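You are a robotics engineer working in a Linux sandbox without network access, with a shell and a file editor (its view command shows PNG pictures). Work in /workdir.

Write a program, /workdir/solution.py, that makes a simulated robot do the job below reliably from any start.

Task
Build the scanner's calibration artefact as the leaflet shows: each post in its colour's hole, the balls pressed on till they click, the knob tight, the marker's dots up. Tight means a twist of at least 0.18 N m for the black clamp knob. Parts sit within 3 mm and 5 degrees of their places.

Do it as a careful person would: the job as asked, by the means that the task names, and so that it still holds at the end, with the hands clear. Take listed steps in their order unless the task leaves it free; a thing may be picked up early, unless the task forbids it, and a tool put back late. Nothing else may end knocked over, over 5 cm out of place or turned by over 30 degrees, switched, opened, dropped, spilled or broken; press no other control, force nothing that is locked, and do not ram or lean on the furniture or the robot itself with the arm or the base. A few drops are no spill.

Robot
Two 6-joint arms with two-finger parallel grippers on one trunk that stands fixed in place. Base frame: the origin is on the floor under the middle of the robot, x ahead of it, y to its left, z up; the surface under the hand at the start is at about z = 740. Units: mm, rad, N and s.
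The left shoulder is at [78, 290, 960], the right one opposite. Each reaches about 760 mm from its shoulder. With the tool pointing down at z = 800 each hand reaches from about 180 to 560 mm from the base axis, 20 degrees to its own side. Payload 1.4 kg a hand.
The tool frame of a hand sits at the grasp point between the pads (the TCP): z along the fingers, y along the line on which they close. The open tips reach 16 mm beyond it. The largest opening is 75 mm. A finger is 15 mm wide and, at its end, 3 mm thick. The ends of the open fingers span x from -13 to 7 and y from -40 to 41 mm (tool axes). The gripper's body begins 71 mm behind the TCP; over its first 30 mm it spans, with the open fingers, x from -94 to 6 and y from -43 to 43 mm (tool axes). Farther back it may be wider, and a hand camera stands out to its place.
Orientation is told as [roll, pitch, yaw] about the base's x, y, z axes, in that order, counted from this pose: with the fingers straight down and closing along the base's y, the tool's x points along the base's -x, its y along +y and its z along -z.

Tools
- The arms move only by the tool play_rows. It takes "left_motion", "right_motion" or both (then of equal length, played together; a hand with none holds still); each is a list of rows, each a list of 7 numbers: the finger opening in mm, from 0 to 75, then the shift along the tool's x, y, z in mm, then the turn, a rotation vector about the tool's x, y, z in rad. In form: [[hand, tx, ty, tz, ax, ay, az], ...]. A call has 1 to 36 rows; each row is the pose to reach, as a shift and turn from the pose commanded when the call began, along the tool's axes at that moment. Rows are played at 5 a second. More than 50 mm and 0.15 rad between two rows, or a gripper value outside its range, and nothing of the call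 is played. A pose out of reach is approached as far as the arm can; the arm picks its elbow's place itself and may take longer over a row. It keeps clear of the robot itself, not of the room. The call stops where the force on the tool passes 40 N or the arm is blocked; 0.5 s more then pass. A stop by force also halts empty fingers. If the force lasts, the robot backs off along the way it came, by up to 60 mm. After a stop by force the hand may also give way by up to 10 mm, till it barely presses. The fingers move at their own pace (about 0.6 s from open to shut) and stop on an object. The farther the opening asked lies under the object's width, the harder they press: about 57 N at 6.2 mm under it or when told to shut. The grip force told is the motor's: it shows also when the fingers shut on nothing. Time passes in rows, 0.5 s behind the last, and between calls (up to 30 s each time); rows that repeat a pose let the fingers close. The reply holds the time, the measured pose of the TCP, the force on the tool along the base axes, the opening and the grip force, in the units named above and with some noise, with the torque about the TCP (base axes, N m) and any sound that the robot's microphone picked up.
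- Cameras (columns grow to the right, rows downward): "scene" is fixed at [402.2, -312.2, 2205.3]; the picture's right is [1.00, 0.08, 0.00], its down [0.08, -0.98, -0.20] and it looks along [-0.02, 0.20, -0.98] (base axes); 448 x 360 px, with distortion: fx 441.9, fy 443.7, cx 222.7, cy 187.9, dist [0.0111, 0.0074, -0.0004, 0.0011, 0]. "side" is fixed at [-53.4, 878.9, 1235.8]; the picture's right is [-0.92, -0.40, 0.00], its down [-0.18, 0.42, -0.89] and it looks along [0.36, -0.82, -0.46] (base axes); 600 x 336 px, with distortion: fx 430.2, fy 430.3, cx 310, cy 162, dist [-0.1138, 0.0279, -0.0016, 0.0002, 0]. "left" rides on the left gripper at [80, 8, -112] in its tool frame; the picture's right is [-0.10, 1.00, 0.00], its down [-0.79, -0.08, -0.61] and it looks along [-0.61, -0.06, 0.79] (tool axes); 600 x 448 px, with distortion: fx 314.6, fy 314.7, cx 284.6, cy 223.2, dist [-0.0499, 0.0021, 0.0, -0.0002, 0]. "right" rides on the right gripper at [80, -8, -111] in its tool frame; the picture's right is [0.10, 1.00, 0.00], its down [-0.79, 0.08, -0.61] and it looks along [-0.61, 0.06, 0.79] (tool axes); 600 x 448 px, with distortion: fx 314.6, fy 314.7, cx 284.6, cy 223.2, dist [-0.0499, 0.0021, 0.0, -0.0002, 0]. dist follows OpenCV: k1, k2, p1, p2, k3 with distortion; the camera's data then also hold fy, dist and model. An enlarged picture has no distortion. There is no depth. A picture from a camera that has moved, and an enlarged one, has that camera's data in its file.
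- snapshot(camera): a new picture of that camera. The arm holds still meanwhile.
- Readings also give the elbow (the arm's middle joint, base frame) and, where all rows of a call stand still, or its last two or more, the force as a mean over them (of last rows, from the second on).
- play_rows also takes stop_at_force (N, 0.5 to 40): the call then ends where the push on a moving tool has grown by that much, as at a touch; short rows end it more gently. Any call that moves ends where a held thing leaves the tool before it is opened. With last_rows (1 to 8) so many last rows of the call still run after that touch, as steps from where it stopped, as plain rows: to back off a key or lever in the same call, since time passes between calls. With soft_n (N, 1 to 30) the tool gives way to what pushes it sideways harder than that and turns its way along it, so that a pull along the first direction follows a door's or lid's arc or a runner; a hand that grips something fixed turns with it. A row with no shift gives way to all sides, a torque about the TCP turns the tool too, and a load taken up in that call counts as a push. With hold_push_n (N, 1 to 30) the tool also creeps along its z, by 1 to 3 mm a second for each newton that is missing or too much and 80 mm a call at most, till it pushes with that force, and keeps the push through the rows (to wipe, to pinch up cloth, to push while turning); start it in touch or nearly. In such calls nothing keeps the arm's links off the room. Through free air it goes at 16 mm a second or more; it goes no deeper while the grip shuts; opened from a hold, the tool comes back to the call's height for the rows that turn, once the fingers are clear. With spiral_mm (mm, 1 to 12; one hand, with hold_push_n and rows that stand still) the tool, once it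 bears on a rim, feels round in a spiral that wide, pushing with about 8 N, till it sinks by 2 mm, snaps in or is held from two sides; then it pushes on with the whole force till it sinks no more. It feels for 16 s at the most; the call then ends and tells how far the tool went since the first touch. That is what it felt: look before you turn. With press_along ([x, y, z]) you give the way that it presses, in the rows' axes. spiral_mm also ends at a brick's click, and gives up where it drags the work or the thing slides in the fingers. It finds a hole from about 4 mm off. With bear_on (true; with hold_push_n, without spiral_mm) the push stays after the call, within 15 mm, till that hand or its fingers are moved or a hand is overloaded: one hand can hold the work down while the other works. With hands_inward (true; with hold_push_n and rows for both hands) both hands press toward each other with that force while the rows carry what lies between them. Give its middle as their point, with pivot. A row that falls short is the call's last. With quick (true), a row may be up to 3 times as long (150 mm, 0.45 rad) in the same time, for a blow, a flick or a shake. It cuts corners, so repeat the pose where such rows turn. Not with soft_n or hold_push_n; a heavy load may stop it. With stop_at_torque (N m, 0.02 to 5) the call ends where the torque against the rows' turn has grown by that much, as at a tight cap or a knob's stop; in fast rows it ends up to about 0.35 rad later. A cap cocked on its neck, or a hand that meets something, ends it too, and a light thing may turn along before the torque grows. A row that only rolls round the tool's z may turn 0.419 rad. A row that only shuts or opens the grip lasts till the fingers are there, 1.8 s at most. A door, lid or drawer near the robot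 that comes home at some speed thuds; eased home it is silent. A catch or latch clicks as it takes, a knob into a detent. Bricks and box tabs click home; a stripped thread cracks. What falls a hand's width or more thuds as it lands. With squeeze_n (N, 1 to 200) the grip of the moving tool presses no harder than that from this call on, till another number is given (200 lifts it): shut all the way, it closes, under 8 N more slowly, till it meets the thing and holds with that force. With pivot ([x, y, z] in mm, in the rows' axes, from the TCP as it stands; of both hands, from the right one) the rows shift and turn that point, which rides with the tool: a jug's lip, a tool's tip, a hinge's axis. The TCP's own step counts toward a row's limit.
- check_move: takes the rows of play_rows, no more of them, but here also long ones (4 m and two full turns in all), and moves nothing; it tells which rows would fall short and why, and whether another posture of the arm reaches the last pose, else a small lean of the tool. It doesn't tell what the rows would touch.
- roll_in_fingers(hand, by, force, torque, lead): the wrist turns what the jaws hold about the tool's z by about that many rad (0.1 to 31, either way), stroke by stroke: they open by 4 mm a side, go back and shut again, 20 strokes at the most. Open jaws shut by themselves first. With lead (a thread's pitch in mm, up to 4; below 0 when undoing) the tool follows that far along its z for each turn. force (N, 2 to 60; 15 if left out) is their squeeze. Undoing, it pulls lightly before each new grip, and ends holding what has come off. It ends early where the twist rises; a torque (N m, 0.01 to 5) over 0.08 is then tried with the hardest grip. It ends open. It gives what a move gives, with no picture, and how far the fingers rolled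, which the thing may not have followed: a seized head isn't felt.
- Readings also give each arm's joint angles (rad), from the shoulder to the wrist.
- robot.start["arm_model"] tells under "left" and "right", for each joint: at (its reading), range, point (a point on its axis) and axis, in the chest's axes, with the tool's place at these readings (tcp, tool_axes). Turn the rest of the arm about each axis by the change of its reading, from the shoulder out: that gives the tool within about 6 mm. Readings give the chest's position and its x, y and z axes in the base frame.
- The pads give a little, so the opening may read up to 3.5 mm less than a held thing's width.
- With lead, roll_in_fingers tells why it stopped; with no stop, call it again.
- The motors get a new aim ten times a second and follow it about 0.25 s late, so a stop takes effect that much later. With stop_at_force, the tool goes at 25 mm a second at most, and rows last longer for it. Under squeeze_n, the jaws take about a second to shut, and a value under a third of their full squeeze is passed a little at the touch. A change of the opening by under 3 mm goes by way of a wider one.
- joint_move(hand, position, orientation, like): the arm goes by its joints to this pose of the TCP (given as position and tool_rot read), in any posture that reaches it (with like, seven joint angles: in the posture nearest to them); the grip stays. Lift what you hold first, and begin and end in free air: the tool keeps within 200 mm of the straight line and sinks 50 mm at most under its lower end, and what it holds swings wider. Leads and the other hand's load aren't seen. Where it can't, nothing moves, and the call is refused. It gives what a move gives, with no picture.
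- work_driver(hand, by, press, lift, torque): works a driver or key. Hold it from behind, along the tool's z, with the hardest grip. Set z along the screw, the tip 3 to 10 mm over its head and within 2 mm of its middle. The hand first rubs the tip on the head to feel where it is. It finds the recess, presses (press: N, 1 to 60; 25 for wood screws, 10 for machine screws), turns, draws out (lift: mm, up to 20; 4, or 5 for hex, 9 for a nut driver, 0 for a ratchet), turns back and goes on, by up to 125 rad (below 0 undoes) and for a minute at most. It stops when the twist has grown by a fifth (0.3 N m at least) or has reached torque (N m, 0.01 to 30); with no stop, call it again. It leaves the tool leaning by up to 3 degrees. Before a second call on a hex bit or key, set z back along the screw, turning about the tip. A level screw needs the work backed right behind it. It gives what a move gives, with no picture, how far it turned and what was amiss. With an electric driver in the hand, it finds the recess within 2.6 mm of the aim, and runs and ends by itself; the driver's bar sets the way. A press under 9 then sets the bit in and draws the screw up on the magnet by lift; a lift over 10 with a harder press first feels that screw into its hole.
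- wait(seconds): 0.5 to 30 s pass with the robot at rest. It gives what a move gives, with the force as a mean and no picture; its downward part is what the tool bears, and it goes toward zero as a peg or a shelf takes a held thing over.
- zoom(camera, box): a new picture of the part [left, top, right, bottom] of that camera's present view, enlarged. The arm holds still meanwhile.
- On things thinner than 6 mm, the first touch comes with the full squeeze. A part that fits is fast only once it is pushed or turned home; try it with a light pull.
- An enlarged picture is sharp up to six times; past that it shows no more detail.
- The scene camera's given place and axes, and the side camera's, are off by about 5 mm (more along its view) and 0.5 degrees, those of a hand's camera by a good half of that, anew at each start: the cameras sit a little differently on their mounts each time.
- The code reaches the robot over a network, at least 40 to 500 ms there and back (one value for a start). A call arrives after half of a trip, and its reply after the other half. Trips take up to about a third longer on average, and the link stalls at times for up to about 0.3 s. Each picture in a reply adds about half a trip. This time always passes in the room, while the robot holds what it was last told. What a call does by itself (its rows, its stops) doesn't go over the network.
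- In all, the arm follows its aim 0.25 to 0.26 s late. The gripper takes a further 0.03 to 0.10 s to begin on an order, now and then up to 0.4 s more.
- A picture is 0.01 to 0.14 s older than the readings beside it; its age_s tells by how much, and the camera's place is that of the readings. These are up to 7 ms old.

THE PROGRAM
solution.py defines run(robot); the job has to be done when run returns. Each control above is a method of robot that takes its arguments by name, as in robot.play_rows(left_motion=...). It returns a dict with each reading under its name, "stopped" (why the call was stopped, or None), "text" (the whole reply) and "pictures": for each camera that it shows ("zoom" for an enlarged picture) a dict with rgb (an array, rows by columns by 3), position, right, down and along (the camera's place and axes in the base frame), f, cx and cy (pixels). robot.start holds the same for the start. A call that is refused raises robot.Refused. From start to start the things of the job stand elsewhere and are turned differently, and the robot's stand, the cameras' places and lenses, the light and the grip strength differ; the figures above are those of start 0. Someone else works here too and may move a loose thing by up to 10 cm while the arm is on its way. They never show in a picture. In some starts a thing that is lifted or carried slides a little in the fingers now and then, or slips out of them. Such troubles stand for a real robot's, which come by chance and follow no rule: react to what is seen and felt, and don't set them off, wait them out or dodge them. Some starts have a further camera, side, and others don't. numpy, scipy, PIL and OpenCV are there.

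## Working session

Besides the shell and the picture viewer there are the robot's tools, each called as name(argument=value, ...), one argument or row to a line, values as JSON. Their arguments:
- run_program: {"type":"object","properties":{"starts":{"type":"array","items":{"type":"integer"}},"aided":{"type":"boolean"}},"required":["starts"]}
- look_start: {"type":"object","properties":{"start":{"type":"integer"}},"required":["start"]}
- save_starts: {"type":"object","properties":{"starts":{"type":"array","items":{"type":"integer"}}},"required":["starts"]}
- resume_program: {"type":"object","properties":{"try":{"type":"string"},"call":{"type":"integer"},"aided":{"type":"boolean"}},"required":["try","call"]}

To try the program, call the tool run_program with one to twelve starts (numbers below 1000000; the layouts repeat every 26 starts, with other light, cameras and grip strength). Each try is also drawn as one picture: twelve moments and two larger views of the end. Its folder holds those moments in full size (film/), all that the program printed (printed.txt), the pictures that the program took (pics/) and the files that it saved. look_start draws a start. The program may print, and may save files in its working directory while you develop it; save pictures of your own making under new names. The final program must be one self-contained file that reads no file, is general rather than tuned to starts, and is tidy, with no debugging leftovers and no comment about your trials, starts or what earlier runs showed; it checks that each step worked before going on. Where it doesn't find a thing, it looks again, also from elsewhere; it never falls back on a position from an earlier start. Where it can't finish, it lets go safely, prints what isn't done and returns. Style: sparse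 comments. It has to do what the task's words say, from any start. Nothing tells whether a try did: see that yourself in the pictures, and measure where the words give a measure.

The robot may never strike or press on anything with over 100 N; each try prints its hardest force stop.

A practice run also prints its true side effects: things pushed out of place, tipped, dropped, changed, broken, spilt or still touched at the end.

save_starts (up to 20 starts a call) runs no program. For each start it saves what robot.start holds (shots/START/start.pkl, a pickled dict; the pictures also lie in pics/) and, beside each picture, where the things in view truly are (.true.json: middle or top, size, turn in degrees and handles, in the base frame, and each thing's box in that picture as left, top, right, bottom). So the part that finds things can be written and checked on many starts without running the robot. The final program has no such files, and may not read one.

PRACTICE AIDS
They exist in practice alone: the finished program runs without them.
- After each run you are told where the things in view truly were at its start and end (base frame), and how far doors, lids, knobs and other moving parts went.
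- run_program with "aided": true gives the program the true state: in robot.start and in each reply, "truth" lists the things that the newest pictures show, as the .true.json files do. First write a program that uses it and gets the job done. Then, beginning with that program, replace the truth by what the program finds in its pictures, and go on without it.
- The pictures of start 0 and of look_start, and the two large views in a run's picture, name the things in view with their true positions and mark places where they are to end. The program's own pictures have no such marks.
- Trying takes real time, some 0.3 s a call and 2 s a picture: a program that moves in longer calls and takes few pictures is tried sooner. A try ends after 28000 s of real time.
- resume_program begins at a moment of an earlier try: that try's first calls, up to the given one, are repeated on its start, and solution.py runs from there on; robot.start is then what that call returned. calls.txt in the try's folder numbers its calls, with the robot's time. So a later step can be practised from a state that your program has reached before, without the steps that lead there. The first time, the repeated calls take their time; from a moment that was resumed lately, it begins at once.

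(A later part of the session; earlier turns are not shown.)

```bash
cd /workdir && cat src/a_geom.py src/c_cam.py src/d_shape.py src/e_kit.py
```

```text
import collections
import functools
import itertools

import cv2
import numpy as np
from scipy import ndimage, optimize
from scipy.spatial import ConvexHull
from scipy.spatial.transform import Rotation

HANDS = ("left", "right")
UP = np.array([0.0, 0.0, 1.0])
DOWN = np.diag([-1.0, 1.0, -1.0])


def unit(v):
    v = np.asarray(v, float)
    return v / np.maximum(np.linalg.norm(v, axis=-1, keepdims=True), 1e-12)


def norm(v):
    return float(np.linalg.norm(v))


def wrap(a, period=2 * np.pi):
    return (a + period / 2) % period - period / 2


def turn(v):
    return cv2.Rodrigues(np.asarray(v, float))[0]


def turn_of(R):
    return Rotation.from_matrix(R[:3, :3]).as_rotvec()


def rx(a):
    return turn([a, 0, 0])


def ry(a):
    return turn([0, a, 0])


def rz(a):
    return turn([0, 0, a])


def pose(p=(0, 0, 0), R=None):
    T = np.eye(4)
    T[:3, 3] = p
    if R is not None:
        T[:3, :3] = R
    return T


def inv(T):
    return pose(-T[:3, :3].T @ T[:3, 3], T[:3, :3].T)


def apply(T, P):
    return np.asarray(P, float) @ T[:3, :3].T + T[:3, 3]


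def shifted(T, d):
    return pose(T[:3, 3] + d, T[:3, :3])


def twist(x):
    return pose(x[:3], turn(x[3:6]))


def gap(A, B):
    """Shift and turn from A to B, along A's axes."""
    D = inv(A) @ B
    return np.r_[D[:3, 3], turn_of(D)]


def between(A, B, t):
    return A @ twist(gap(A, B) * t)


def swing(a, b):
    """The least rotation that takes direction a to b."""
    a, b = unit(a), unit(b)
    c = np.cross(a, b)
    if norm(c) < 1e-9:
        return np.eye(3) if a @ b > 0 else turn(np.pi * unit(np.cross(a, [0.6, 0.8, 0.1])))
    return turn(unit(c) * np.arctan2(norm(c), a @ b))


def angle(a, b):
    return float(np.arccos(np.clip(unit(a) @ unit(b), -1, 1)))


def heading(T):
    return float(np.arctan2(T[1, 0], T[0, 0]))


def tool_axes(yaw, lean=0.0, side=0.0):
    """Fingers down, leaning forward by lean about their closing line."""
    return rz(yaw) @ ry(-lean) @ rx(side) @ DOWN


# Arm: yaw, three pitch joints, a sideways joint and a roll.

SIDE = {"left": 1.0, "right": -1.0}
UPPER, FORE, FORE_BEND, WRIST = 264.0, 252.24, 0.2402, 74.0
WRIST_IN_TOOL = np.array([-44.0, 0.0, -166.3])
Q_LOW = np.array([-2.583, -1.536, 0.36, -1.536, 0.035, -2.059])
Q_HIGH = np.array([3.019, 2.059, 3.054, 1.536, 3.107, 2.059])


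def arm_frames(hand, q):
    """Points and axes of the six joints, and the tool's pose."""
    s = SIDE[hand]
    R = rz(-s * q[0])
    foot = np.array([60.0, 300.0 * s, 960.0])
    shoulder = foot + 20 * R[:, 0]
    elbow = shoulder + R @ ry(q[1]) @ [0, 0, UPPER]
    knuckle = elbow + R @ ry(q[1] + q[2] - FORE_BEND) @ [0, 0, FORE]
    R4 = R @ ry(q[1] + q[2] + q[3] - np.pi)
    wrist = knuckle - WRIST * R4[:, 2]
    R5 = R4 @ rx(s * (q[4] - np.pi / 2))
    tool = R5 @ rz(s * q[5]) @ DOWN
    points = np.array([foot, shoulder, elbow, knuckle, wrist, wrist])
    axes = np.array([-s * UP, R[:, 1], R[:, 1], R[:, 1], s * R4[:, 0], s * R5[:, 2]])
    return points, axes, pose(wrist - tool @ WRIST_IN_TOOL, tool)


def fk(hand, q):
    return arm_frames(hand, q)[2]


def ik(hand, T, offset=0.0):
    """Joint readings for one pose or a stack of poses, and their margin to the joints' ends."""
    s = SIDE[hand]
    R = T[..., :3, :3]
    w = T[..., :3, 3] + R @ WRIST_IN_TOOL - [60.0, 300.0 * s, 960.0]
    yaw = np.arctan2(w[..., 1], w[..., 0])
    c, n = np.cos(yaw)[..., None], np.sin(yaw)[..., None]
    M = R @ DOWN
    row0, row1 = c * M[..., 0, :] + n * M[..., 1, :], c * M[..., 1, :] - n * M[..., 0, :]
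    pitch = np.arctan2(row0[..., 2], M[..., 2, 2])
    side = -np.arcsin(np.clip(row1[..., 2], -1, 1))
    roll = np.arctan2(row1[..., 0], row1[..., 1])
    dr = np.hypot(w[..., 0], w[..., 1]) + WRIST * np.sin(pitch) - 20
    dz = w[..., 2] + WRIST * np.cos(pitch)
    cosine = (dr ** 2 + dz ** 2 - UPPER ** 2 - FORE ** 2) / (2 * UPPER * FORE)
    full = np.arccos(np.clip(cosine, -1, 1))
    bend = np.maximum(full, 0.25)
    q1 = np.arctan2(dr, dz) - np.arctan2(FORE * np.sin(bend), UPPER + FORE * np.cos(bend))
    q2 = bend + FORE_BEND
    q = np.stack([-s * yaw, q1, q2, pitch + np.pi - q1 - q2, s * side + np.pi / 2, s * roll], -1) - offset
    room = np.minimum(q - Q_LOW, Q_HIGH - q)
    bend = np.minimum(full, q[..., 2] - FORE_BEND)
    room[..., 2] = np.minimum((bend - 0.3) / 2 - np.maximum(cosine - 1, 0), room[..., 2])
    return q, room.min(-1)


class View:
    """A picture with its lens; points are given in the camera's own axes."""

    def __init__(self, data):
        self.rgb = np.ascontiguousarray(data["rgb"])
        self.f = np.array([data["f"], data.get("fy", data["f"])], float)
        self.c = np.array([data["cx"], data["cy"]], float)
        self.dist = np.array(data.get("dist", np.zeros(5)), float)
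        self.T = pose(data["position"], Rotation.from_matrix(
            np.array([data["right"], data["down"], data["along"]]).T).as_matrix())
        self.size = np.array(self.rgb.shape[1::-1])

    def pixel(self, P):
        P = np.asarray(P, float)
        n = np.clip(P[..., :2] / np.maximum(P[..., 2:], 1e-3), -2.0, 2.0)
        if self.dist.any():
            k1, k2, p1, p2, k3 = self.dist
            x, y = n[..., 0], n[..., 1]
            r = x * x + y * y
            g = 1 + r * (k1 + r * (k2 + r * k3))
            n = np.stack([x * g + 2 * p1 * x * y + p2 * (r + 2 * x * x),
                          y * g + p1 * (r + 2 * y * y) + 2 * p2 * x * y], -1)
        return n * self.f + self.c

    def ray(self, uv):
        uv = np.asarray(uv, float)
        d = np.concatenate([(uv - self.c) / self.f, np.ones(uv.shape[:-1] + (1,))], -1)
        if self.dist.any():
            for _ in range(6):
                d[..., :2] += (uv - self.pixel(d)) / self.f
        return d

    def inside(self, uv, edge=0.0):
        return ((uv >= edge) & (uv <= self.size - 1 - edge)).all(-1)


def steps(a, b, step):
    n = max(2, int(round(norm(np.subtract(b, a)) / step)))
    return np.linspace(a, b, 2 * n + 1)[1::2]


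class Hull:
    def __init__(self, corners, colour=None, lines=()):
        self.corners, self.colour, self.ends = np.array(corners, float), colour, lines
        self.planes = np.unique(ConvexHull(self.corners).equations.round(5), axis=0)
        self.lines = [(self.corners[i], self.corners[j]) for i, j in lines]

    def moved(self, d):
        return Hull(self.corners + d, self.colour, self.ends)

    def distance(self, P):
        return (P @ self.planes[:, :3].T + self.planes[:, 3]).max(-1)

    def cut(self, eye, rays, grow=0.0):
        return clip_rays(self.planes, eye, rays, grow)

    def outline(self, eye, step):
        runs = [(steps(a, b, step), unit(b - a)) for a, b in self.lines]
        return [(P, np.broadcast_to(d, P.shape)) for P, d in runs]

    def skin(self):
        return np.vstack([self.corners] + [steps(a, b, 8.0) for a, b in self.lines])


class Rod:
    """An upright cylinder; edges names its drawn edges: bottom, side, top."""

    def __init__(self, radius, low, high, colour=None, at=(0, 0), edges="bst"):
        self.radius, self.low, self.high, self.colour, self.edges = radius, low, high, colour, edges
        self.at = np.array([*at, 0.0])
        self.planes = np.array([[0, 0, -1.0, low], [0, 0, 1.0, -high]])

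    def moved(self, d):
        return Rod(self.radius, self.low + d[2], self.high + d[2], self.colour, (self.at + d)[:2], self.edges)

    def distance(self, P):
        d = np.linalg.norm((P - self.at)[..., :2], axis=-1) - self.radius
        return np.maximum(d, np.maximum(self.low - P[..., 2], P[..., 2] - self.high))

    def cut(self, eye, rays, grow=0.0):
        a, b = clip_rays(self.planes, eye, rays, grow)
        c, d = clip_round((eye - self.at)[:2], rays[:, :2], self.radius + grow)
        return np.maximum(a, c), np.minimum(b, d)

    def outline(self, eye, step):
        runs = [circle(self.at + z * UP, UP, self.radius, step)
                for z, name in ((self.low, "b"), (self.high, "t")) if name in self.edges]
        e = (eye - self.at)[:2]
        if "s" in self.edges and norm(e) > 1.2 * self.radius:
            for s in (-1, 1):
                a = np.arctan2(e[1], e[0]) + s * np.arccos(self.radius / norm(e))
                foot = self.at + self.radius * np.array([np.cos(a), np.sin(a), 0])
                P = steps(foot + self.low * UP, foot + self.high * UP, step)
                runs.append((P, np.broadcast_to(UP, P.shape)))
        return runs

    def skin(self):
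        levels = np.linspace(self.low, self.high, 2 + int((self.high - self.low) / 8))
        return np.vstack([circle(self.at + z * UP, UP, self.radius, 6.0, 8)[0] for z in levels])


class Globe:
    def __init__(self, radius, at, colour=None):
        self.radius, self.at, self.colour = radius, np.array(at, float), colour

    def moved(self, d):
        return Globe(self.radius, self.at + d, self.colour)

    def distance(self, P):
        return np.linalg.norm(P - self.at, axis=-1) - self.radius

    def cut(self, eye, rays, grow=0.0):
        return clip_round(eye - self.at, rays, self.radius + grow)

    def outline(self, eye, step):
        e = eye - self.at
        k = (self.radius / norm(e)) ** 2
        return [circle(self.at + k * e, e, self.radius * np.sqrt(1 - k), step)]

    def skin(self):
        return self.at + self.radius * directions(70)


def directions(count):
    z, a = np.linspace(-1, 1, count), np.pi * (3 - np.sqrt(5)) * np.arange(count)
    return np.c_[np.sqrt(1 - z * z) * np.cos(a), np.sqrt(1 - z * z) * np.sin(a), z]


def circle(at, axis, radius, step, least=12):
    a = np.linspace(0, 2 * np.pi, max(least, int(2 * np.pi * radius / step)), endpoint=False)[:, None]
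    u, v = swing(UP, axis).T[:2]
    return at + radius * (np.cos(a) * u + np.sin(a) * v), np.cos(a) * v - np.sin(a) * u


def clip_rays(planes, eye, rays, grow):
    speed = rays @ planes[:, :3].T
    speed[np.abs(speed) < 1e-9] = 1e-9
    t = (grow - planes[:, :3] @ eye - planes[:, 3]) / speed
    return np.where(speed < 0, t, -np.inf).max(1), np.where(speed > 0, t, np.inf).min(1)


def clip_round(eye, rays, radius):
    a, b = (rays * rays).sum(1) + 1e-12, rays @ eye
    root = b * b - a * (eye @ eye - radius ** 2)
    half = np.sqrt(np.maximum(root, 0))
    return np.where(root > 0, (-b - half) / a, np.inf), (-b + half) / a


def box(low, high, colour=None, edges="bst"):
    corners = list(itertools.product(*zip(low, high)))
    lines = {"b": [(0, 2), (2, 6), (6, 4), (4, 0)], "s": [(0, 1), (2, 3), (4, 5), (6, 7)],
             "t": [(1, 3), (3, 7), (7, 5), (5, 1)]}
    return Hull(corners, colour, [line for name in edges for line in lines[name]])


def disc(radius, z, colour, at):
    return Rod(radius, z - 0.5, z, colour, at, "t")


class Shape:
    def __init__(self, solids, middle=0.0):
        self.solids, self.middle = solids, middle * UP
        self.skin = np.vstack([s.skin() for s in solids])
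        self.reach = np.linalg.norm(self.skin - self.middle, axis=1).max()

    def distance(self, P):
        return np.min([s.distance(P) for s in self.solids], 0)

    def first_hit(self, eye, P, grow=0.0):
        """Where the rays to P first meet the shape (1 is at P), and on which solid."""
        cuts = [s.cut(eye, P - eye, grow) for s in self.solids]
        t = np.array([np.where((a < b) & (b > 0), a, np.inf) for a, b in cuts])
        return t.min(0), t.argmin(0)

    def colours(self, eye, P):
        t, solid = self.first_hit(eye, P)
        return t, np.where(np.isfinite(t), np.array([s.colour or "" for s in self.solids])[solid], "")

    def edges(self, eye, step):
        """Edge points seen from eye, the way across each, and the colours on its two sides."""
        runs = [run for s in self.solids for run in s.outline(eye, step)]
        P, along = np.vstack([r[0] for r in runs]), np.vstack([r[1] for r in runs])
        across = np.cross(along, unit(P - eye))
        keep = (self.first_hit(eye, P, -0.2)[0] > 1) & (np.linalg.norm(across, axis=1) > 0.25)
        P, along, across = P[keep], along[keep], unit(across[keep])
        return P, along, across, [self.colours(eye, P + s * across)[1] for s in (-0.6, 0.6)]


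# The kit, in mm. A part's origin is the middle of its underside, the base's the middle of its top.

TABLE_Z, PLATE, TRAY = 740.0, 22.0, 8.0
HOLES = (("red", (-57.0, 0.0)), ("red", (-12.0, -52.0)), ("yellow", (-22.0, 52.0)),
         ("yellow", (-92.0, -52.0)), ("blue", (-92.0, 52.0)))
STUD, PIN, FRAME = (50.0, 40.0), (74.0, 40.0), (62.0, -40.0)
STUD_TOP, PIN_TOP = 48.0, 35.0
BLOCKS = {"grey": (88.0, 54.0), "orange": (72.0, 44.0), "green": (56.0, 34.0)}
POSTS = {"red": 52.0, "yellow": 74.0, "blue": 96.0}
THICK, SPIGOT, TIP = 12.0, 13.0, 9.0
BALL_R, BALL_Z, COLLAR = 16.0, 20.0, 8.0


def base_shape(ring=13.5, hole=6.1, outer=28.1, inner=23.0, high=7.0):
    solids = [box((-120, -80, -20), (120, 80, 0), "dark")]
    for colour, at in HOLES:
        solids += [disc(ring, 0.1, colour, at), disc(hole, 0.15, "dark", at)]
    x, y = FRAME
    for k in range(4):
        R = rz(k * np.pi / 2)
        corners = [R @ [u, v * u, z] + [x, y, 0] for z in (0, high) for u in (inner, outer) for v in (-1, 1)]
        solids.append(Hull(corners, None, [(6, 7)]))
    solids += [Rod(2.8, 0, STUD_TOP, None, STUD, ""), Rod(2.9, 0, PIN_TOP, None, PIN, "")]
    return Shape(solids)


def block_shape(colour):
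    a, b = np.divide(BLOCKS[colour], 2)
    tint = "pale" if colour == "grey" else colour
    return Shape([box((-a, -b, 0), (a, b, THICK), tint)] +
                 [disc(3.5, THICK + 0.05, None, (x, 0)) for x in (-12, 12)], THICK / 2)


def post_shape(colour):
    top = POSTS[colour]
    return Shape([Rod(8.0, SPIGOT, top - TIP, colour), Rod(6.0, 0, SPIGOT, edges="s"),
                  Rod(3.5, top - TIP, top - 1, edges="s")], top / 2)


def tray_shape(colour, sockets, pins):
    return Shape([box((-140, -120, 0), (140, 120, TRAY), colour)] +
                 [Rod(11.5, TRAY, TRAY + 12, None, at, "t") for at in sockets] +
                 [Rod(3.5, TRAY, TRAY + 9, None, at, "") for at in pins], TRAY)


def leaflet_shape():
    corners = [ry(np.pi / 6) @ p for p in itertools.product((0, 3), (-210, 210), (0, 297))]
    return Shape([Hull(corners, "pale", [(0, 2), (0, 1), (2, 3), (1, 3)])])


SHAPES = {
    "base": base_shape(),
    "leaflet": leaflet_shape(),
    "beige tray": tray_shape("beige", [(85, 75), (85, 0), (85, -75), (10, 75), (10, 0)], [(10, -75)]),
    "blue tray": tray_shape("sky", [], [(95, 75), (95, 0), (95, -75), (25, 75), (25, 0)]),
    "marker": Shape([box((-22, -22, 0), (22, 22, 22), "pale")] +
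                    [disc(4.0, 22.05, None, (12.9 * x, 12.9 * y)) for x in (-1, 0, 1) for y in (-1, 0, 1)], 11),
    "knob": Shape([Rod(12.92, 12.8, 24, "dark", edges="bs"), Rod(12.42, 24, 25, "dark", edges="t"),
                   Rod(7.0, 2, 12.8, "dark", edges="s"), Rod(8.8, 0, 2, "dark", edges="bs")], 14),
    "ball": Shape([Globe(BALL_R, BALL_Z * UP, "pale"), Rod(COLLAR, 0, 7, edges="bs")], BALL_Z),
    **{colour + " block": block_shape(colour) for colour in BLOCKS},
    **{colour + " post": post_shape(colour) for colour in POSTS},
}


PARTS = ["grey block", "orange block", "green block", "knob", "marker", "red post", "red post",
         "yellow post", "yellow post", "blue post"] + ["ball"] * 5
LYING, OVER = ry(np.pi / 2), ry(np.pi)
RESTS = {"block": [np.eye(3)], "marker": [np.eye(3), LYING, OVER], "knob": [np.eye(3), LYING, OVER],
         "post": [np.eye(3), LYING], "ball": [np.eye(3), ry(np.radians(66))]}


def family(kind):
    return kind.split()[-1]


def is_round(kind):
    return family(kind) in ("post", "ball", "knob")


FINGER = ((16, -7, 1.7), (4, -17.5, 4.1), (-10, -26.6, 6.3), (-28, -38, 13.55), (-43, -49, 19.9))


def finger_piece(width, side, levels, lines):
    return Hull([(x, side * (width / 2 + 0.25 + y), z) for z, front, thick in levels
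                 for x in (front, 6) for y in (0, thick)], "dark", lines)


def finger_shape(width):
    return Shape([finger_piece(width, side, pair, [(0, 4), (3, 7)])
                  for side in (-1, 1) for pair in zip(FINGER, FINGER[1:])])


@functools.lru_cache(None)
def hand_shape(width):
    """The fingers and the gripper's body, in the tool's axes."""
    pieces = [(FINGER[0], FINGER[1], FINGER[2]), (FINGER[2], (-43, -52, 20)), ((-41, -70, 21), (-52, -94, 27), (-71, -94, 27))]
    lines = [(0, 4), (1, 5), (2, 6), (3, 7)]
    return Shape([finger_piece(width, side, levels, lines) for side in (-1, 1) for levels in pieces] +
                 [box((-94, -45, -92), (6, 45, -66), "dark")])


def nominal_mount(hand):
    return pose((80, 8 * SIDE[hand], -111.6), rz(np.radians(90 + 5.6 * SIDE[hand])) @ rx(np.radians(-37.78)))
```

```bash
cd /workdir && cat src/f_fit.py src/g_arm.py
```

```text
# Pictures: colours, and fitting a shape's edges to them.

HUES = {"red": -8.0, "orange": -53.0, "yellow": -76.0, "green": -143.0, "blue": 128.0}
TINTS = {"table": (-0.06, -0.075), "pale": (0.0, 0.0), "beige": (0.06, -0.145), "sky": (-0.135, 0.14)}


def ramp(x, low, high):
    return np.clip((x - low) / (high - low), 0, 1)


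def chroma(rgb):
    L = np.log(rgb.astype(np.float32) + 8)
    return np.stack([L[..., 0] - L[..., 1], L[..., 2] - L[..., 1]], -1)


def colour_cast(rgb):
    """A camera's colour cast, from the pale green of the table."""
    px = rgb.reshape(-1, 3)
    c = chroma(px[(px.min(1) > 70) & (px.max(1) < 245)])
    c = c[(c.sum(1) < -0.07) & (c[:, 0] < 0.06)]
    counts, a, b = np.histogram2d(*c.T, bins=60, range=[[-0.4, 0.2], [-0.45, 0.15]])
    i, j = np.unravel_index(ndimage.gaussian_filter(counts, 1.2).argmax(), counts.shape)
    return np.array([a[i], b[j]]) + 0.005 - TINTS["table"]


def colour_map(rgb, cast, gain, name):
    """How much each pixel looks like the named colour, from 0 to 1."""
    c = chroma(rgb) - cast.astype(np.float32)
    strength, level = np.hypot(c[..., 0], c[..., 1]), gain * rgb.mean(-1)
    if name == "dark":
        return ramp(level, 135, 85) * ramp(strength, 0.5, 0.3)
    if name in TINTS:
        off = np.hypot(c[..., 0] - TINTS[name][0], c[..., 1] - TINTS[name][1])
        glare = ramp(rgb.min(-1), 232, 246) * (name == "pale")
        return np.maximum(ramp(level, 55, 95) * ramp(off, 0.09, 0.035), glare)
    off = np.abs(wrap(np.degrees(np.arctan2(c[..., 1], c[..., 0])) - HUES[name], 360.0))
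    strength = strength + 0.15 * ramp(level, 105, 85) * (name == "blue")
    return ramp(strength, 0.22, 0.6) * ramp(off, 32, 14) * ramp(rgb.max(-1), 15, 35)


def sample(image, uv):
    uv = uv.astype(np.float32)
    return cv2.remap(image, uv[..., 0], uv[..., 1], cv2.INTER_LINEAR, borderMode=cv2.BORDER_REPLICATE)


class Picture(View):
    def __init__(self, data, cast):
        super().__init__(data)
        self.cast, self.gain, self.maps = cast, data.get("gain", 1.0), {}
        self.smooth = cv2.GaussianBlur(self.rgb.astype(np.float32), (0, 0), 0.8)
        self.vivid = self.smooth + 3 * cv2.GaussianBlur(self.smooth - self.smooth.mean(-1, keepdims=True), (0, 0), 0.8)

    def colour(self, name):
        if name not in self.maps:
            self.maps[name] = colour_map(self.smooth, self.cast, self.gain, name).astype(np.float32)
        return self.maps[name]

    def cue(self, name):
        """A map that rises toward the named colour; a white thing in shade is still less green than the table."""
        if name != "pale":
            return self.colour(name)
        if "warm" not in self.maps:
            warmth = np.clip(chroma(self.smooth)[..., 0] - self.cast[0], -0.1, 0.03) / 0.07
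            self.maps["warm"] = np.float32(0.5 * self.colour(name) + warmth)
        return self.maps["warm"]

    def grain(self):
        """Edge direction at each pixel, as a vector at twice its angle, at most 1 long."""
        if "grain" not in self.maps:
            gx, gy = (cv2.Sobel(self.vivid, -1, i, 1 - i) / 8 for i in (1, 0))
            v = np.dstack([(gx * gx - gy * gy).mean(-1), 2 * (gx * gy).mean(-1)])
            floor = (1.5 + 0.015 * self.smooth.mean(-1)) ** 2
            self.maps["grain"] = v / (np.linalg.norm(v, axis=-1) + floor)[..., None]
        return self.maps["grain"]


class Trace:
    """The edges of a shape at pose T (camera axes) as a picture should show them."""

    def __init__(self, picture, shape, T, others, pixels=5.0):
        self.picture = picture
        self.scale = picture.f[0] / max(norm(apply(T, shape.middle)), 60.0)
        P, along, across, sides = shape.edges(inv(T)[:3, 3], max(pixels / self.scale, shape.reach / 40))
        Q = apply(T, P)
        keep = picture.inside(picture.pixel(Q), 4) & (Q[:, 2] > 30)
        for other, S in others:
            back = inv(S)
            for s in (-1.2, 1.2):
                keep &= other.first_hit(back[:3, 3], apply(back @ T, P + s * across))[0] > 0.99
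        self.P, self.sides = P[keep], [side[keep] for side in sides]
        self.uv = picture.pixel(Q[keep])
        tangent = unit(picture.pixel(apply(T, self.P + 0.1 * along[keep])) - self.uv)
        normal = tangent[:, ::-1] * [1, -1]
        sign = ((picture.pixel(apply(T, self.P + 0.1 * across[keep])) - self.uv) * normal).sum(1)
        self.normal = normal * np.sign(sign)[:, None]
        self.outer = self.sides[0] != self.sides[1]

    def colour_terms(self):
        for name in set(self.sides[0]) | set(self.sides[1]):
            sign = (self.sides[1] == name) * 1.0 - (self.sides[0] == name)
            if name and sign.any():
                yield name, sign

    def shifts(self, reach):
        """Score of each shift of the whole trace in the picture, and those shifts."""
        stride = max(1.0, reach / 20)
        axis = np.arange(-reach, reach + 0.1, stride)
        grid = np.stack(np.meshgrid(axis, axis), -1).reshape(-1, 2)
        blur = max(stride, 0.7 * self.scale, 1.0)
        pick = slice(None, None, 1 + len(self.uv) // 160)
        uv, n = self.uv[pick, None] + grid, self.normal[pick]
        double = np.c_[n[:, 0] ** 2 - n[:, 1] ** 2, 2 * n[:, 0] * n[:, 1]]
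        score = (sample(cv2.GaussianBlur(self.picture.grain(), (0, 0), blur), uv) * double[:, None]).sum((0, 2))
        for name, sign in self.colour_terms():
            image = cv2.GaussianBlur(self.picture.cue(name), (0, 0), blur * 0.7)
            d = 1.5 * blur * n[:, None]
            score += 0.7 * sign[pick] @ (sample(image, uv + d) - sample(image, uv - d))
        return score / len(n), grid

    def peaks(self, reach, count=4):
        """Offsets and strengths of the best edges found across each point."""
        t = np.arange(-int(reach) - 4, int(reach) + 5.0)
        uv = self.uv[:, None] + t[:, None] * self.normal[:, None]
        line = sample(self.picture.vivid, uv)
        slope = np.sqrt((((line[:, 2:] - line[:, :-2]) / 2) ** 2).mean(-1))[:, 2:-2]
        hint = np.zeros(slope.shape)
        for name, sign in self.colour_terms():
            m = sample(self.picture.cue(name), uv)
            hint += np.maximum(sign[:, None] * (m[:, 6:] - m[:, :-6]), -1.0 * (name != "pale"))
        floor = 1.0 + 0.012 * line.mean(-1)[:, 3:-3]
        strength = slope / (slope + floor) * np.where(self.outer[:, None], 0.55 + 0.45 * np.clip(hint * 1.5, -1, 1), 0.7)
        a, b, c = slope[:, :-2], slope[:, 1:-1], slope[:, 2:]
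        strength = np.where((b > a) & (b >= c), strength[:, 1:-1], 0)
        offset = t[4:-4] + 0.5 * (a - c) / np.minimum(a - 2 * b + c, -1e-6)
        best = np.argsort(-strength, 1)[:, :count]
        return np.take_along_axis(offset, best, 1).clip(-reach - 1, reach + 1), np.take_along_axis(strength, best, 1)


class Fit:
    """The pose of a shape in a camera's axes, drawn from a guess to the edges in its pictures.

    sigma is the guess's doubt (shift and turn, along the shape's axes, about its middle); others hide it.
    """

    def __init__(self, pictures, shape, guess, sigma, others=(), search=0.0):
        self.pictures, self.shape, self.others = pictures, shape, others
        self.middle = pose(shape.middle)
        self.guess, self.T = guess, guess
        self.prior = np.diag(np.asarray(sigma, float) ** -2) if np.ndim(sigma) == 1 else np.linalg.inv(sigma)
        self.support, self.count, self.info = 0.0, 0, self.prior
        if search:
            self.shift(search)
        for reach in (3.0, 1.5, 0.6, 0.0):
            self.settle(reach)

    def shift(self, search):
        trace = Trace(self.pictures[0], self.shape, self.T, self.others)
        if len(trace.P) > 8:
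            reach = search * trace.scale
            score, grid = trace.shifts(reach)
            d = grid[np.argmax(score - 0.03 * (grid ** 2).sum(1) / reach ** 2)]
            mid = trace.uv.mean(0)
            self.T = pose(R=swing(trace.picture.ray(mid), trace.picture.ray(mid + d))) @ self.T

    def moved(self, x):
        return self.T @ self.middle @ twist(x) @ inv(self.middle)

    def settle(self, reach):
        rows = []
        for picture in self.pictures:
            trace = Trace(picture, self.shape, self.T, self.others)
            if len(trace.P) > 3:
                slopes = [((picture.pixel(apply(self.moved(x), trace.P)) - trace.uv) * trace.normal).sum(1) / x.sum()
                          for x in np.diag([0.01] * 3 + [1e-4] * 3)]
                pixels = max(reach * trace.scale, 2.5)
                rows.append((np.array(slopes).T, *trace.peaks(pixels), np.full(len(trace.P), pixels)))
        if not rows:
            self.support, self.count = 0.0, 0
            return
        J, offset, strength, pixels = (np.concatenate(r) for r in zip(*rows))
        away = gap(self.guess @ self.middle, self.T @ self.middle)
        x, each = np.zeros(6), np.arange(len(J))
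        for share in (0.8, 0.6, 0.45, 0.35, 0.3, 0.3):
            spread = share * pixels
            weight = strength * np.exp(-0.5 * ((offset - (J @ x)[:, None]) / spread[:, None]) ** 2)
            best = weight.argmax(1)
            w = weight[each, best] ** 2 / spread ** 2 * 0.5
            self.info = J.T @ (J * w[:, None]) + self.prior
            x = np.linalg.solve(self.info, J.T @ (w * offset[each, best]) - self.prior @ away)
        self.T = self.moved(x)
        self.support, self.count = float(weight[each, best].mean()), len(J)


# Moving an arm whose joints are soft and stick, and whose readings are off by a constant angle each.

STICK = np.radians([0.5, 1.5, 1.1, 0.9, 0.75, 0.85])
DROOP = np.radians([0.0, -0.27, 0.0, 0.0, 0.0, 0.0])
PLAY = np.radians([0.2, 0.08, 0.0, 0.08, 0.1, 0.08])
STIFFNESS = np.array([80e3, 80e3, 80e3, 10e3, 10e3, 10e3])
PARK = np.array([-1.55, -0.25, 2.0, np.pi - 1.75, np.pi / 2, 0.0])


class Trouble(Exception):
    """A step went wrong and has to be taken again."""


class Lost(Trouble):
    """A thing is not where it was last seen."""


def read_pose(reply, hand):
    R = Rotation.from_euler("xyz", reply[hand + "_tool_rot"]).as_matrix() @ DOWN
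    return pose(reply[hand + "_position"], R)


class Arm:
    def __init__(self, robot, hand):
        self.robot, self.hand = robot, hand
        self.offset, self.shift, self.mount = np.zeros(6), np.zeros(3), nominal_mount(hand)
        self.take(robot.start)
        self.aim, self.grip, self.slack = self.q.copy(), 75.0, np.zeros(6)
        self.lag = {way: DROOP + way * STICK for way in (-1, 1)}
        self.clicked, self.barred = False, []

    def take(self, reply):
        self.reply = reply
        self.q = ik(self.hand, read_pose(reply, self.hand))[0]
        self.width = reply[self.hand + "_grip_width"]

    def at(self, q):
        return shifted(fk(self.hand, q + self.offset), self.shift)

    @property
    def T(self):
        return self.at(self.q + self.slack)

    @property
    def parked(self):
        return np.abs(self.q - PARK).max() < 0.15

    def reach(self, T):
        T = np.array(T)
        T[..., :3, 3] -= self.shift
        return ik(self.hand, T, self.offset)

    def solve(self, T):
        """The readings for the nearest pose within reach."""
        return np.clip(self.reach(T)[0], Q_LOW + 0.04, Q_HIGH - 0.04)

    def jacobian(self, point):
        points, axes, _ = arm_frames(self.hand, self.q + self.offset)
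        return np.vstack([np.cross(axes, point - self.shift - points).T, axes.T])

    def rows(self, path):
        start = fk(self.hand, self.aim)
        return [[float(self.grip), *map(float, gap(start, fk(self.hand, q)))] for q in path]

    def pace(self, path, step=45.0, spin=0.14):
        """The path with rows put in wherever it would go too fast."""
        paced, last = [], self.aim
        for q in path:
            q = np.clip(q, Q_LOW + 0.005, Q_HIGH - 0.005)
            for n in range(1, 200):
                part = np.linspace(last, q, n + 1)
                poses = [fk(self.hand, p) for p in part]
                d = np.array([gap(a, b) for a, b in zip(poses, poses[1:])])
                if np.linalg.norm(d[:, :3], axis=1).max() < step and np.linalg.norm(d[:, 3:], axis=1).max() < spin:
                    break
            paced += list(part[1:])
            last = q
        return paced

    def play(self, path, grip=None, **options):
        self.grip = self.grip if grip is None else grip
        path = self.pace(path)
        motor, link = self.q, self.q + self.slack
        for q in path:
            motor = np.clip(motor, q - DROOP - STICK, q - DROOP + STICK)
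            link = np.clip(link, motor - PLAY, motor + PLAY)
        self.slack = link - motor
        for i in range(0, len(path), 36):
            part = path[i:i + 36]
            self.take(self.robot.play_rows(**{self.hand + "_motion": self.rows(part)}, **options))
            self.aim = np.array(part[-1])
            self.clicked |= any(sound in self.reply["text"] for sound in ("snap", "click"))
            if self.reply["stopped"]:
                self.aim = self.q.copy()
                return self.reply["stopped"]
            if "out of reach" in self.reply["text"]:
                self.barred.append(self.T)
                self.regain()
                raise Trouble("the arm fell short")

    def regain(self):
        """After a row that fell short the commanded pose is unknown: rise, then go by the joints."""
        rise = self.T[:3, :3].T @ [15, 0, 45]
        rows = [[float(self.grip), *(rise * k).tolist(), 0, 0, 0] for k in (0.3, 0.6, 1, 1)]
        self.take(self.robot.play_rows(**{self.hand + "_motion": rows}))
        self.sync()

    def allows(self, T):
        """Whether the robot's own body leaves room for a pose, and for a little play about it."""
        if any(norm(gap(B, T) * [1, 1, 1, 150, 150, 150]) < 50 for B in self.barred):
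            return False
        q, high = self.solve(T), self.solve(shifted(T, [40, 0, 130]))
        ahead = np.r_[0, PARK[1:]] if self.aim[0] < -1.2 else self.aim
        path = [*np.linspace(self.aim, ahead, 4), *np.linspace(ahead, high, 14), self.solve(shifted(T, 60 * UP)), q]
        path += [self.solve(shifted(T, [-18, y, z])) for z in (-10, 45) for y in (-12, 12)]
        path += [q + 3 * STICK * [a, 0, 0, 1, b, b] for a, b in ((1, 1), (-1, -1), (1, -1), (-1, 1))]
        text = self.robot.check_move(**{self.hand + "_motion": self.rows(path)})["text"]
        return "robot's body" not in text

    def sync(self):
        q = np.clip(self.q + DROOP, Q_LOW + 0.05, Q_HIGH - 0.05)
        T = fk(self.hand, q)
        rot = Rotation.from_matrix(T[:3, :3] @ DOWN).as_euler("xyz")
        self.take(self.robot.joint_move(hand=self.hand, position=T[:3, 3].tolist(), orientation=rot.tolist(),
                                        like=np.insert(q, 2, 0.0).tolist()))
        self.aim = np.array(q)

    def line(self, A, B, step):
        d = gap(A, B)
        n = max(1, int(np.ceil(max(norm(d[:3]), 300 * norm(d[3:])) / step)))
        return [self.solve(between(A, B, (i + 1) / n)) for i in range(n)]

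    def lead(self, path):
        """Commands that make the sticking joints follow a path from where they are."""
        commands, at, lag = [], self.q.copy(), DROOP
        for q in path:
            moves = np.abs(q - at) > 0.2 * STICK
            lag = np.where(moves, np.where(q > at, self.lag[1], self.lag[-1]), lag)
            at = np.where(moves, q, at)
            commands.append(at + lag)
        return commands

    def glide(self, T, step=8.0, **options):
        line = [q - self.slack for q in self.line(self.T, T, step)]
        path = self.lead(line)
        return self.play([self.q + 0.8 * (path[0] - line[0])] + path + path[-1:], **options)

    def trim(self, dq):
        """Move single joints a little: each backs off, then comes at its goal from one side; q1 from above."""
        way = np.sign(dq)
        way[1] = abs(way[1])
        goal = self.q + self.slack + dq + np.where(way, way * PLAY, -self.slack)
        last = goal + np.where(way > 0, self.lag[1], np.where(way < 0, self.lag[-1], DROOP))
        self.play([last - k * way * STICK for k in (3, 3, 2, 1, 0, 0)])
        for side, lag in self.lag.items():
            lag += 0.25 * (way == side) * np.clip(goal - self.q, -0.6 * STICK, 0.6 * STICK)

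    def push(self, point, force, shake=1.0, roll=0.8):
        """Press straight down on point; the wrist shakes so that friction takes no side force."""
        q = self.q + DROOP - force / 0.88 * self.jacobian(point)[2] / STIFFNESS
        wrist = shake * STICK * [0, 0, 0, 1, 1, roll]
        beats = [q + k * wrist * [1, 1, 1, a, b, b] for k in (1.7, 1.4, 1.1) for a, b in ((1, 1), (-1, 1), (-1, -1), (1, -1))]
        return self.play([(self.aim + q) / 2, q] + (beats if shake else []) + [q, q])

    def relax(self):
        return self.play([self.q + DROOP] * 2)

    def squeeze(self, grip, **options):
        return self.play([self.aim], grip, **options)

    def settle(self, T):
        """Bring each joint near its angle for pose T. Tells whether anything had to move."""
        for n in range(4):
            dq = self.solve(T) - self.q - self.slack
            dq *= np.abs(dq) > np.radians([0.3, 0.4, 0.6, 0.7, 0.6, 0.6])
            if not dq.any():
                break
            self.trim(dq)
        return n > 0

    def correction(self, point, goal, yaw=None, sink=True):
        """Turns of the wrist, and with sink of q1, that take a point of the tool to goal and its yaw to yaw's."""
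        p = apply(self.T, point)
        J = self.jacobian(p)
        rows = [0, 1] + [2] * sink + [5] * (yaw is not None)
        joints = [3, 4] + [1] * sink + [5] * (yaw is not None)
        error = np.r_[goal - p, 0, 0, 0 if yaw is None else turn_of(yaw @ inv(self.T))[2]]
        dq = np.zeros(6)
        dq[joints] = np.linalg.solve(J[np.ix_(rows, joints)], error[rows])
        return dq, np.abs(dq) * np.r_[np.linalg.norm(J[:3, :5], axis=0), 60]

    def nudge(self, point, goal, yaw=None, sink=True, within=0.4):
        """Trim the wrist till its share of the correction is small. Tells whether anything had to move."""
        for n in range(9):
            dq, size = self.correction(point, goal, yaw, sink)
            dq *= (size > within * (1 + n / 8)) & (np.arange(6) > 2)
            if not dq.any():
                break
            self.trim(dq)
        return n > 0

    def peck(self, point, depth):
        """Lower a point of the tool by depth with q1 alone."""
        first, down = self.q + DROOP, np.eye(6)[1]
        dq = depth / abs(self.jacobian(apply(self.T, point))[2, 1])
        return self.play([first + down * (0.8 * STICK if k == 0 else self.lag[1] - DROOP + k * dq)
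                          for k in (0, 0.25, 0.5, 0.75, 1, 1)])
```

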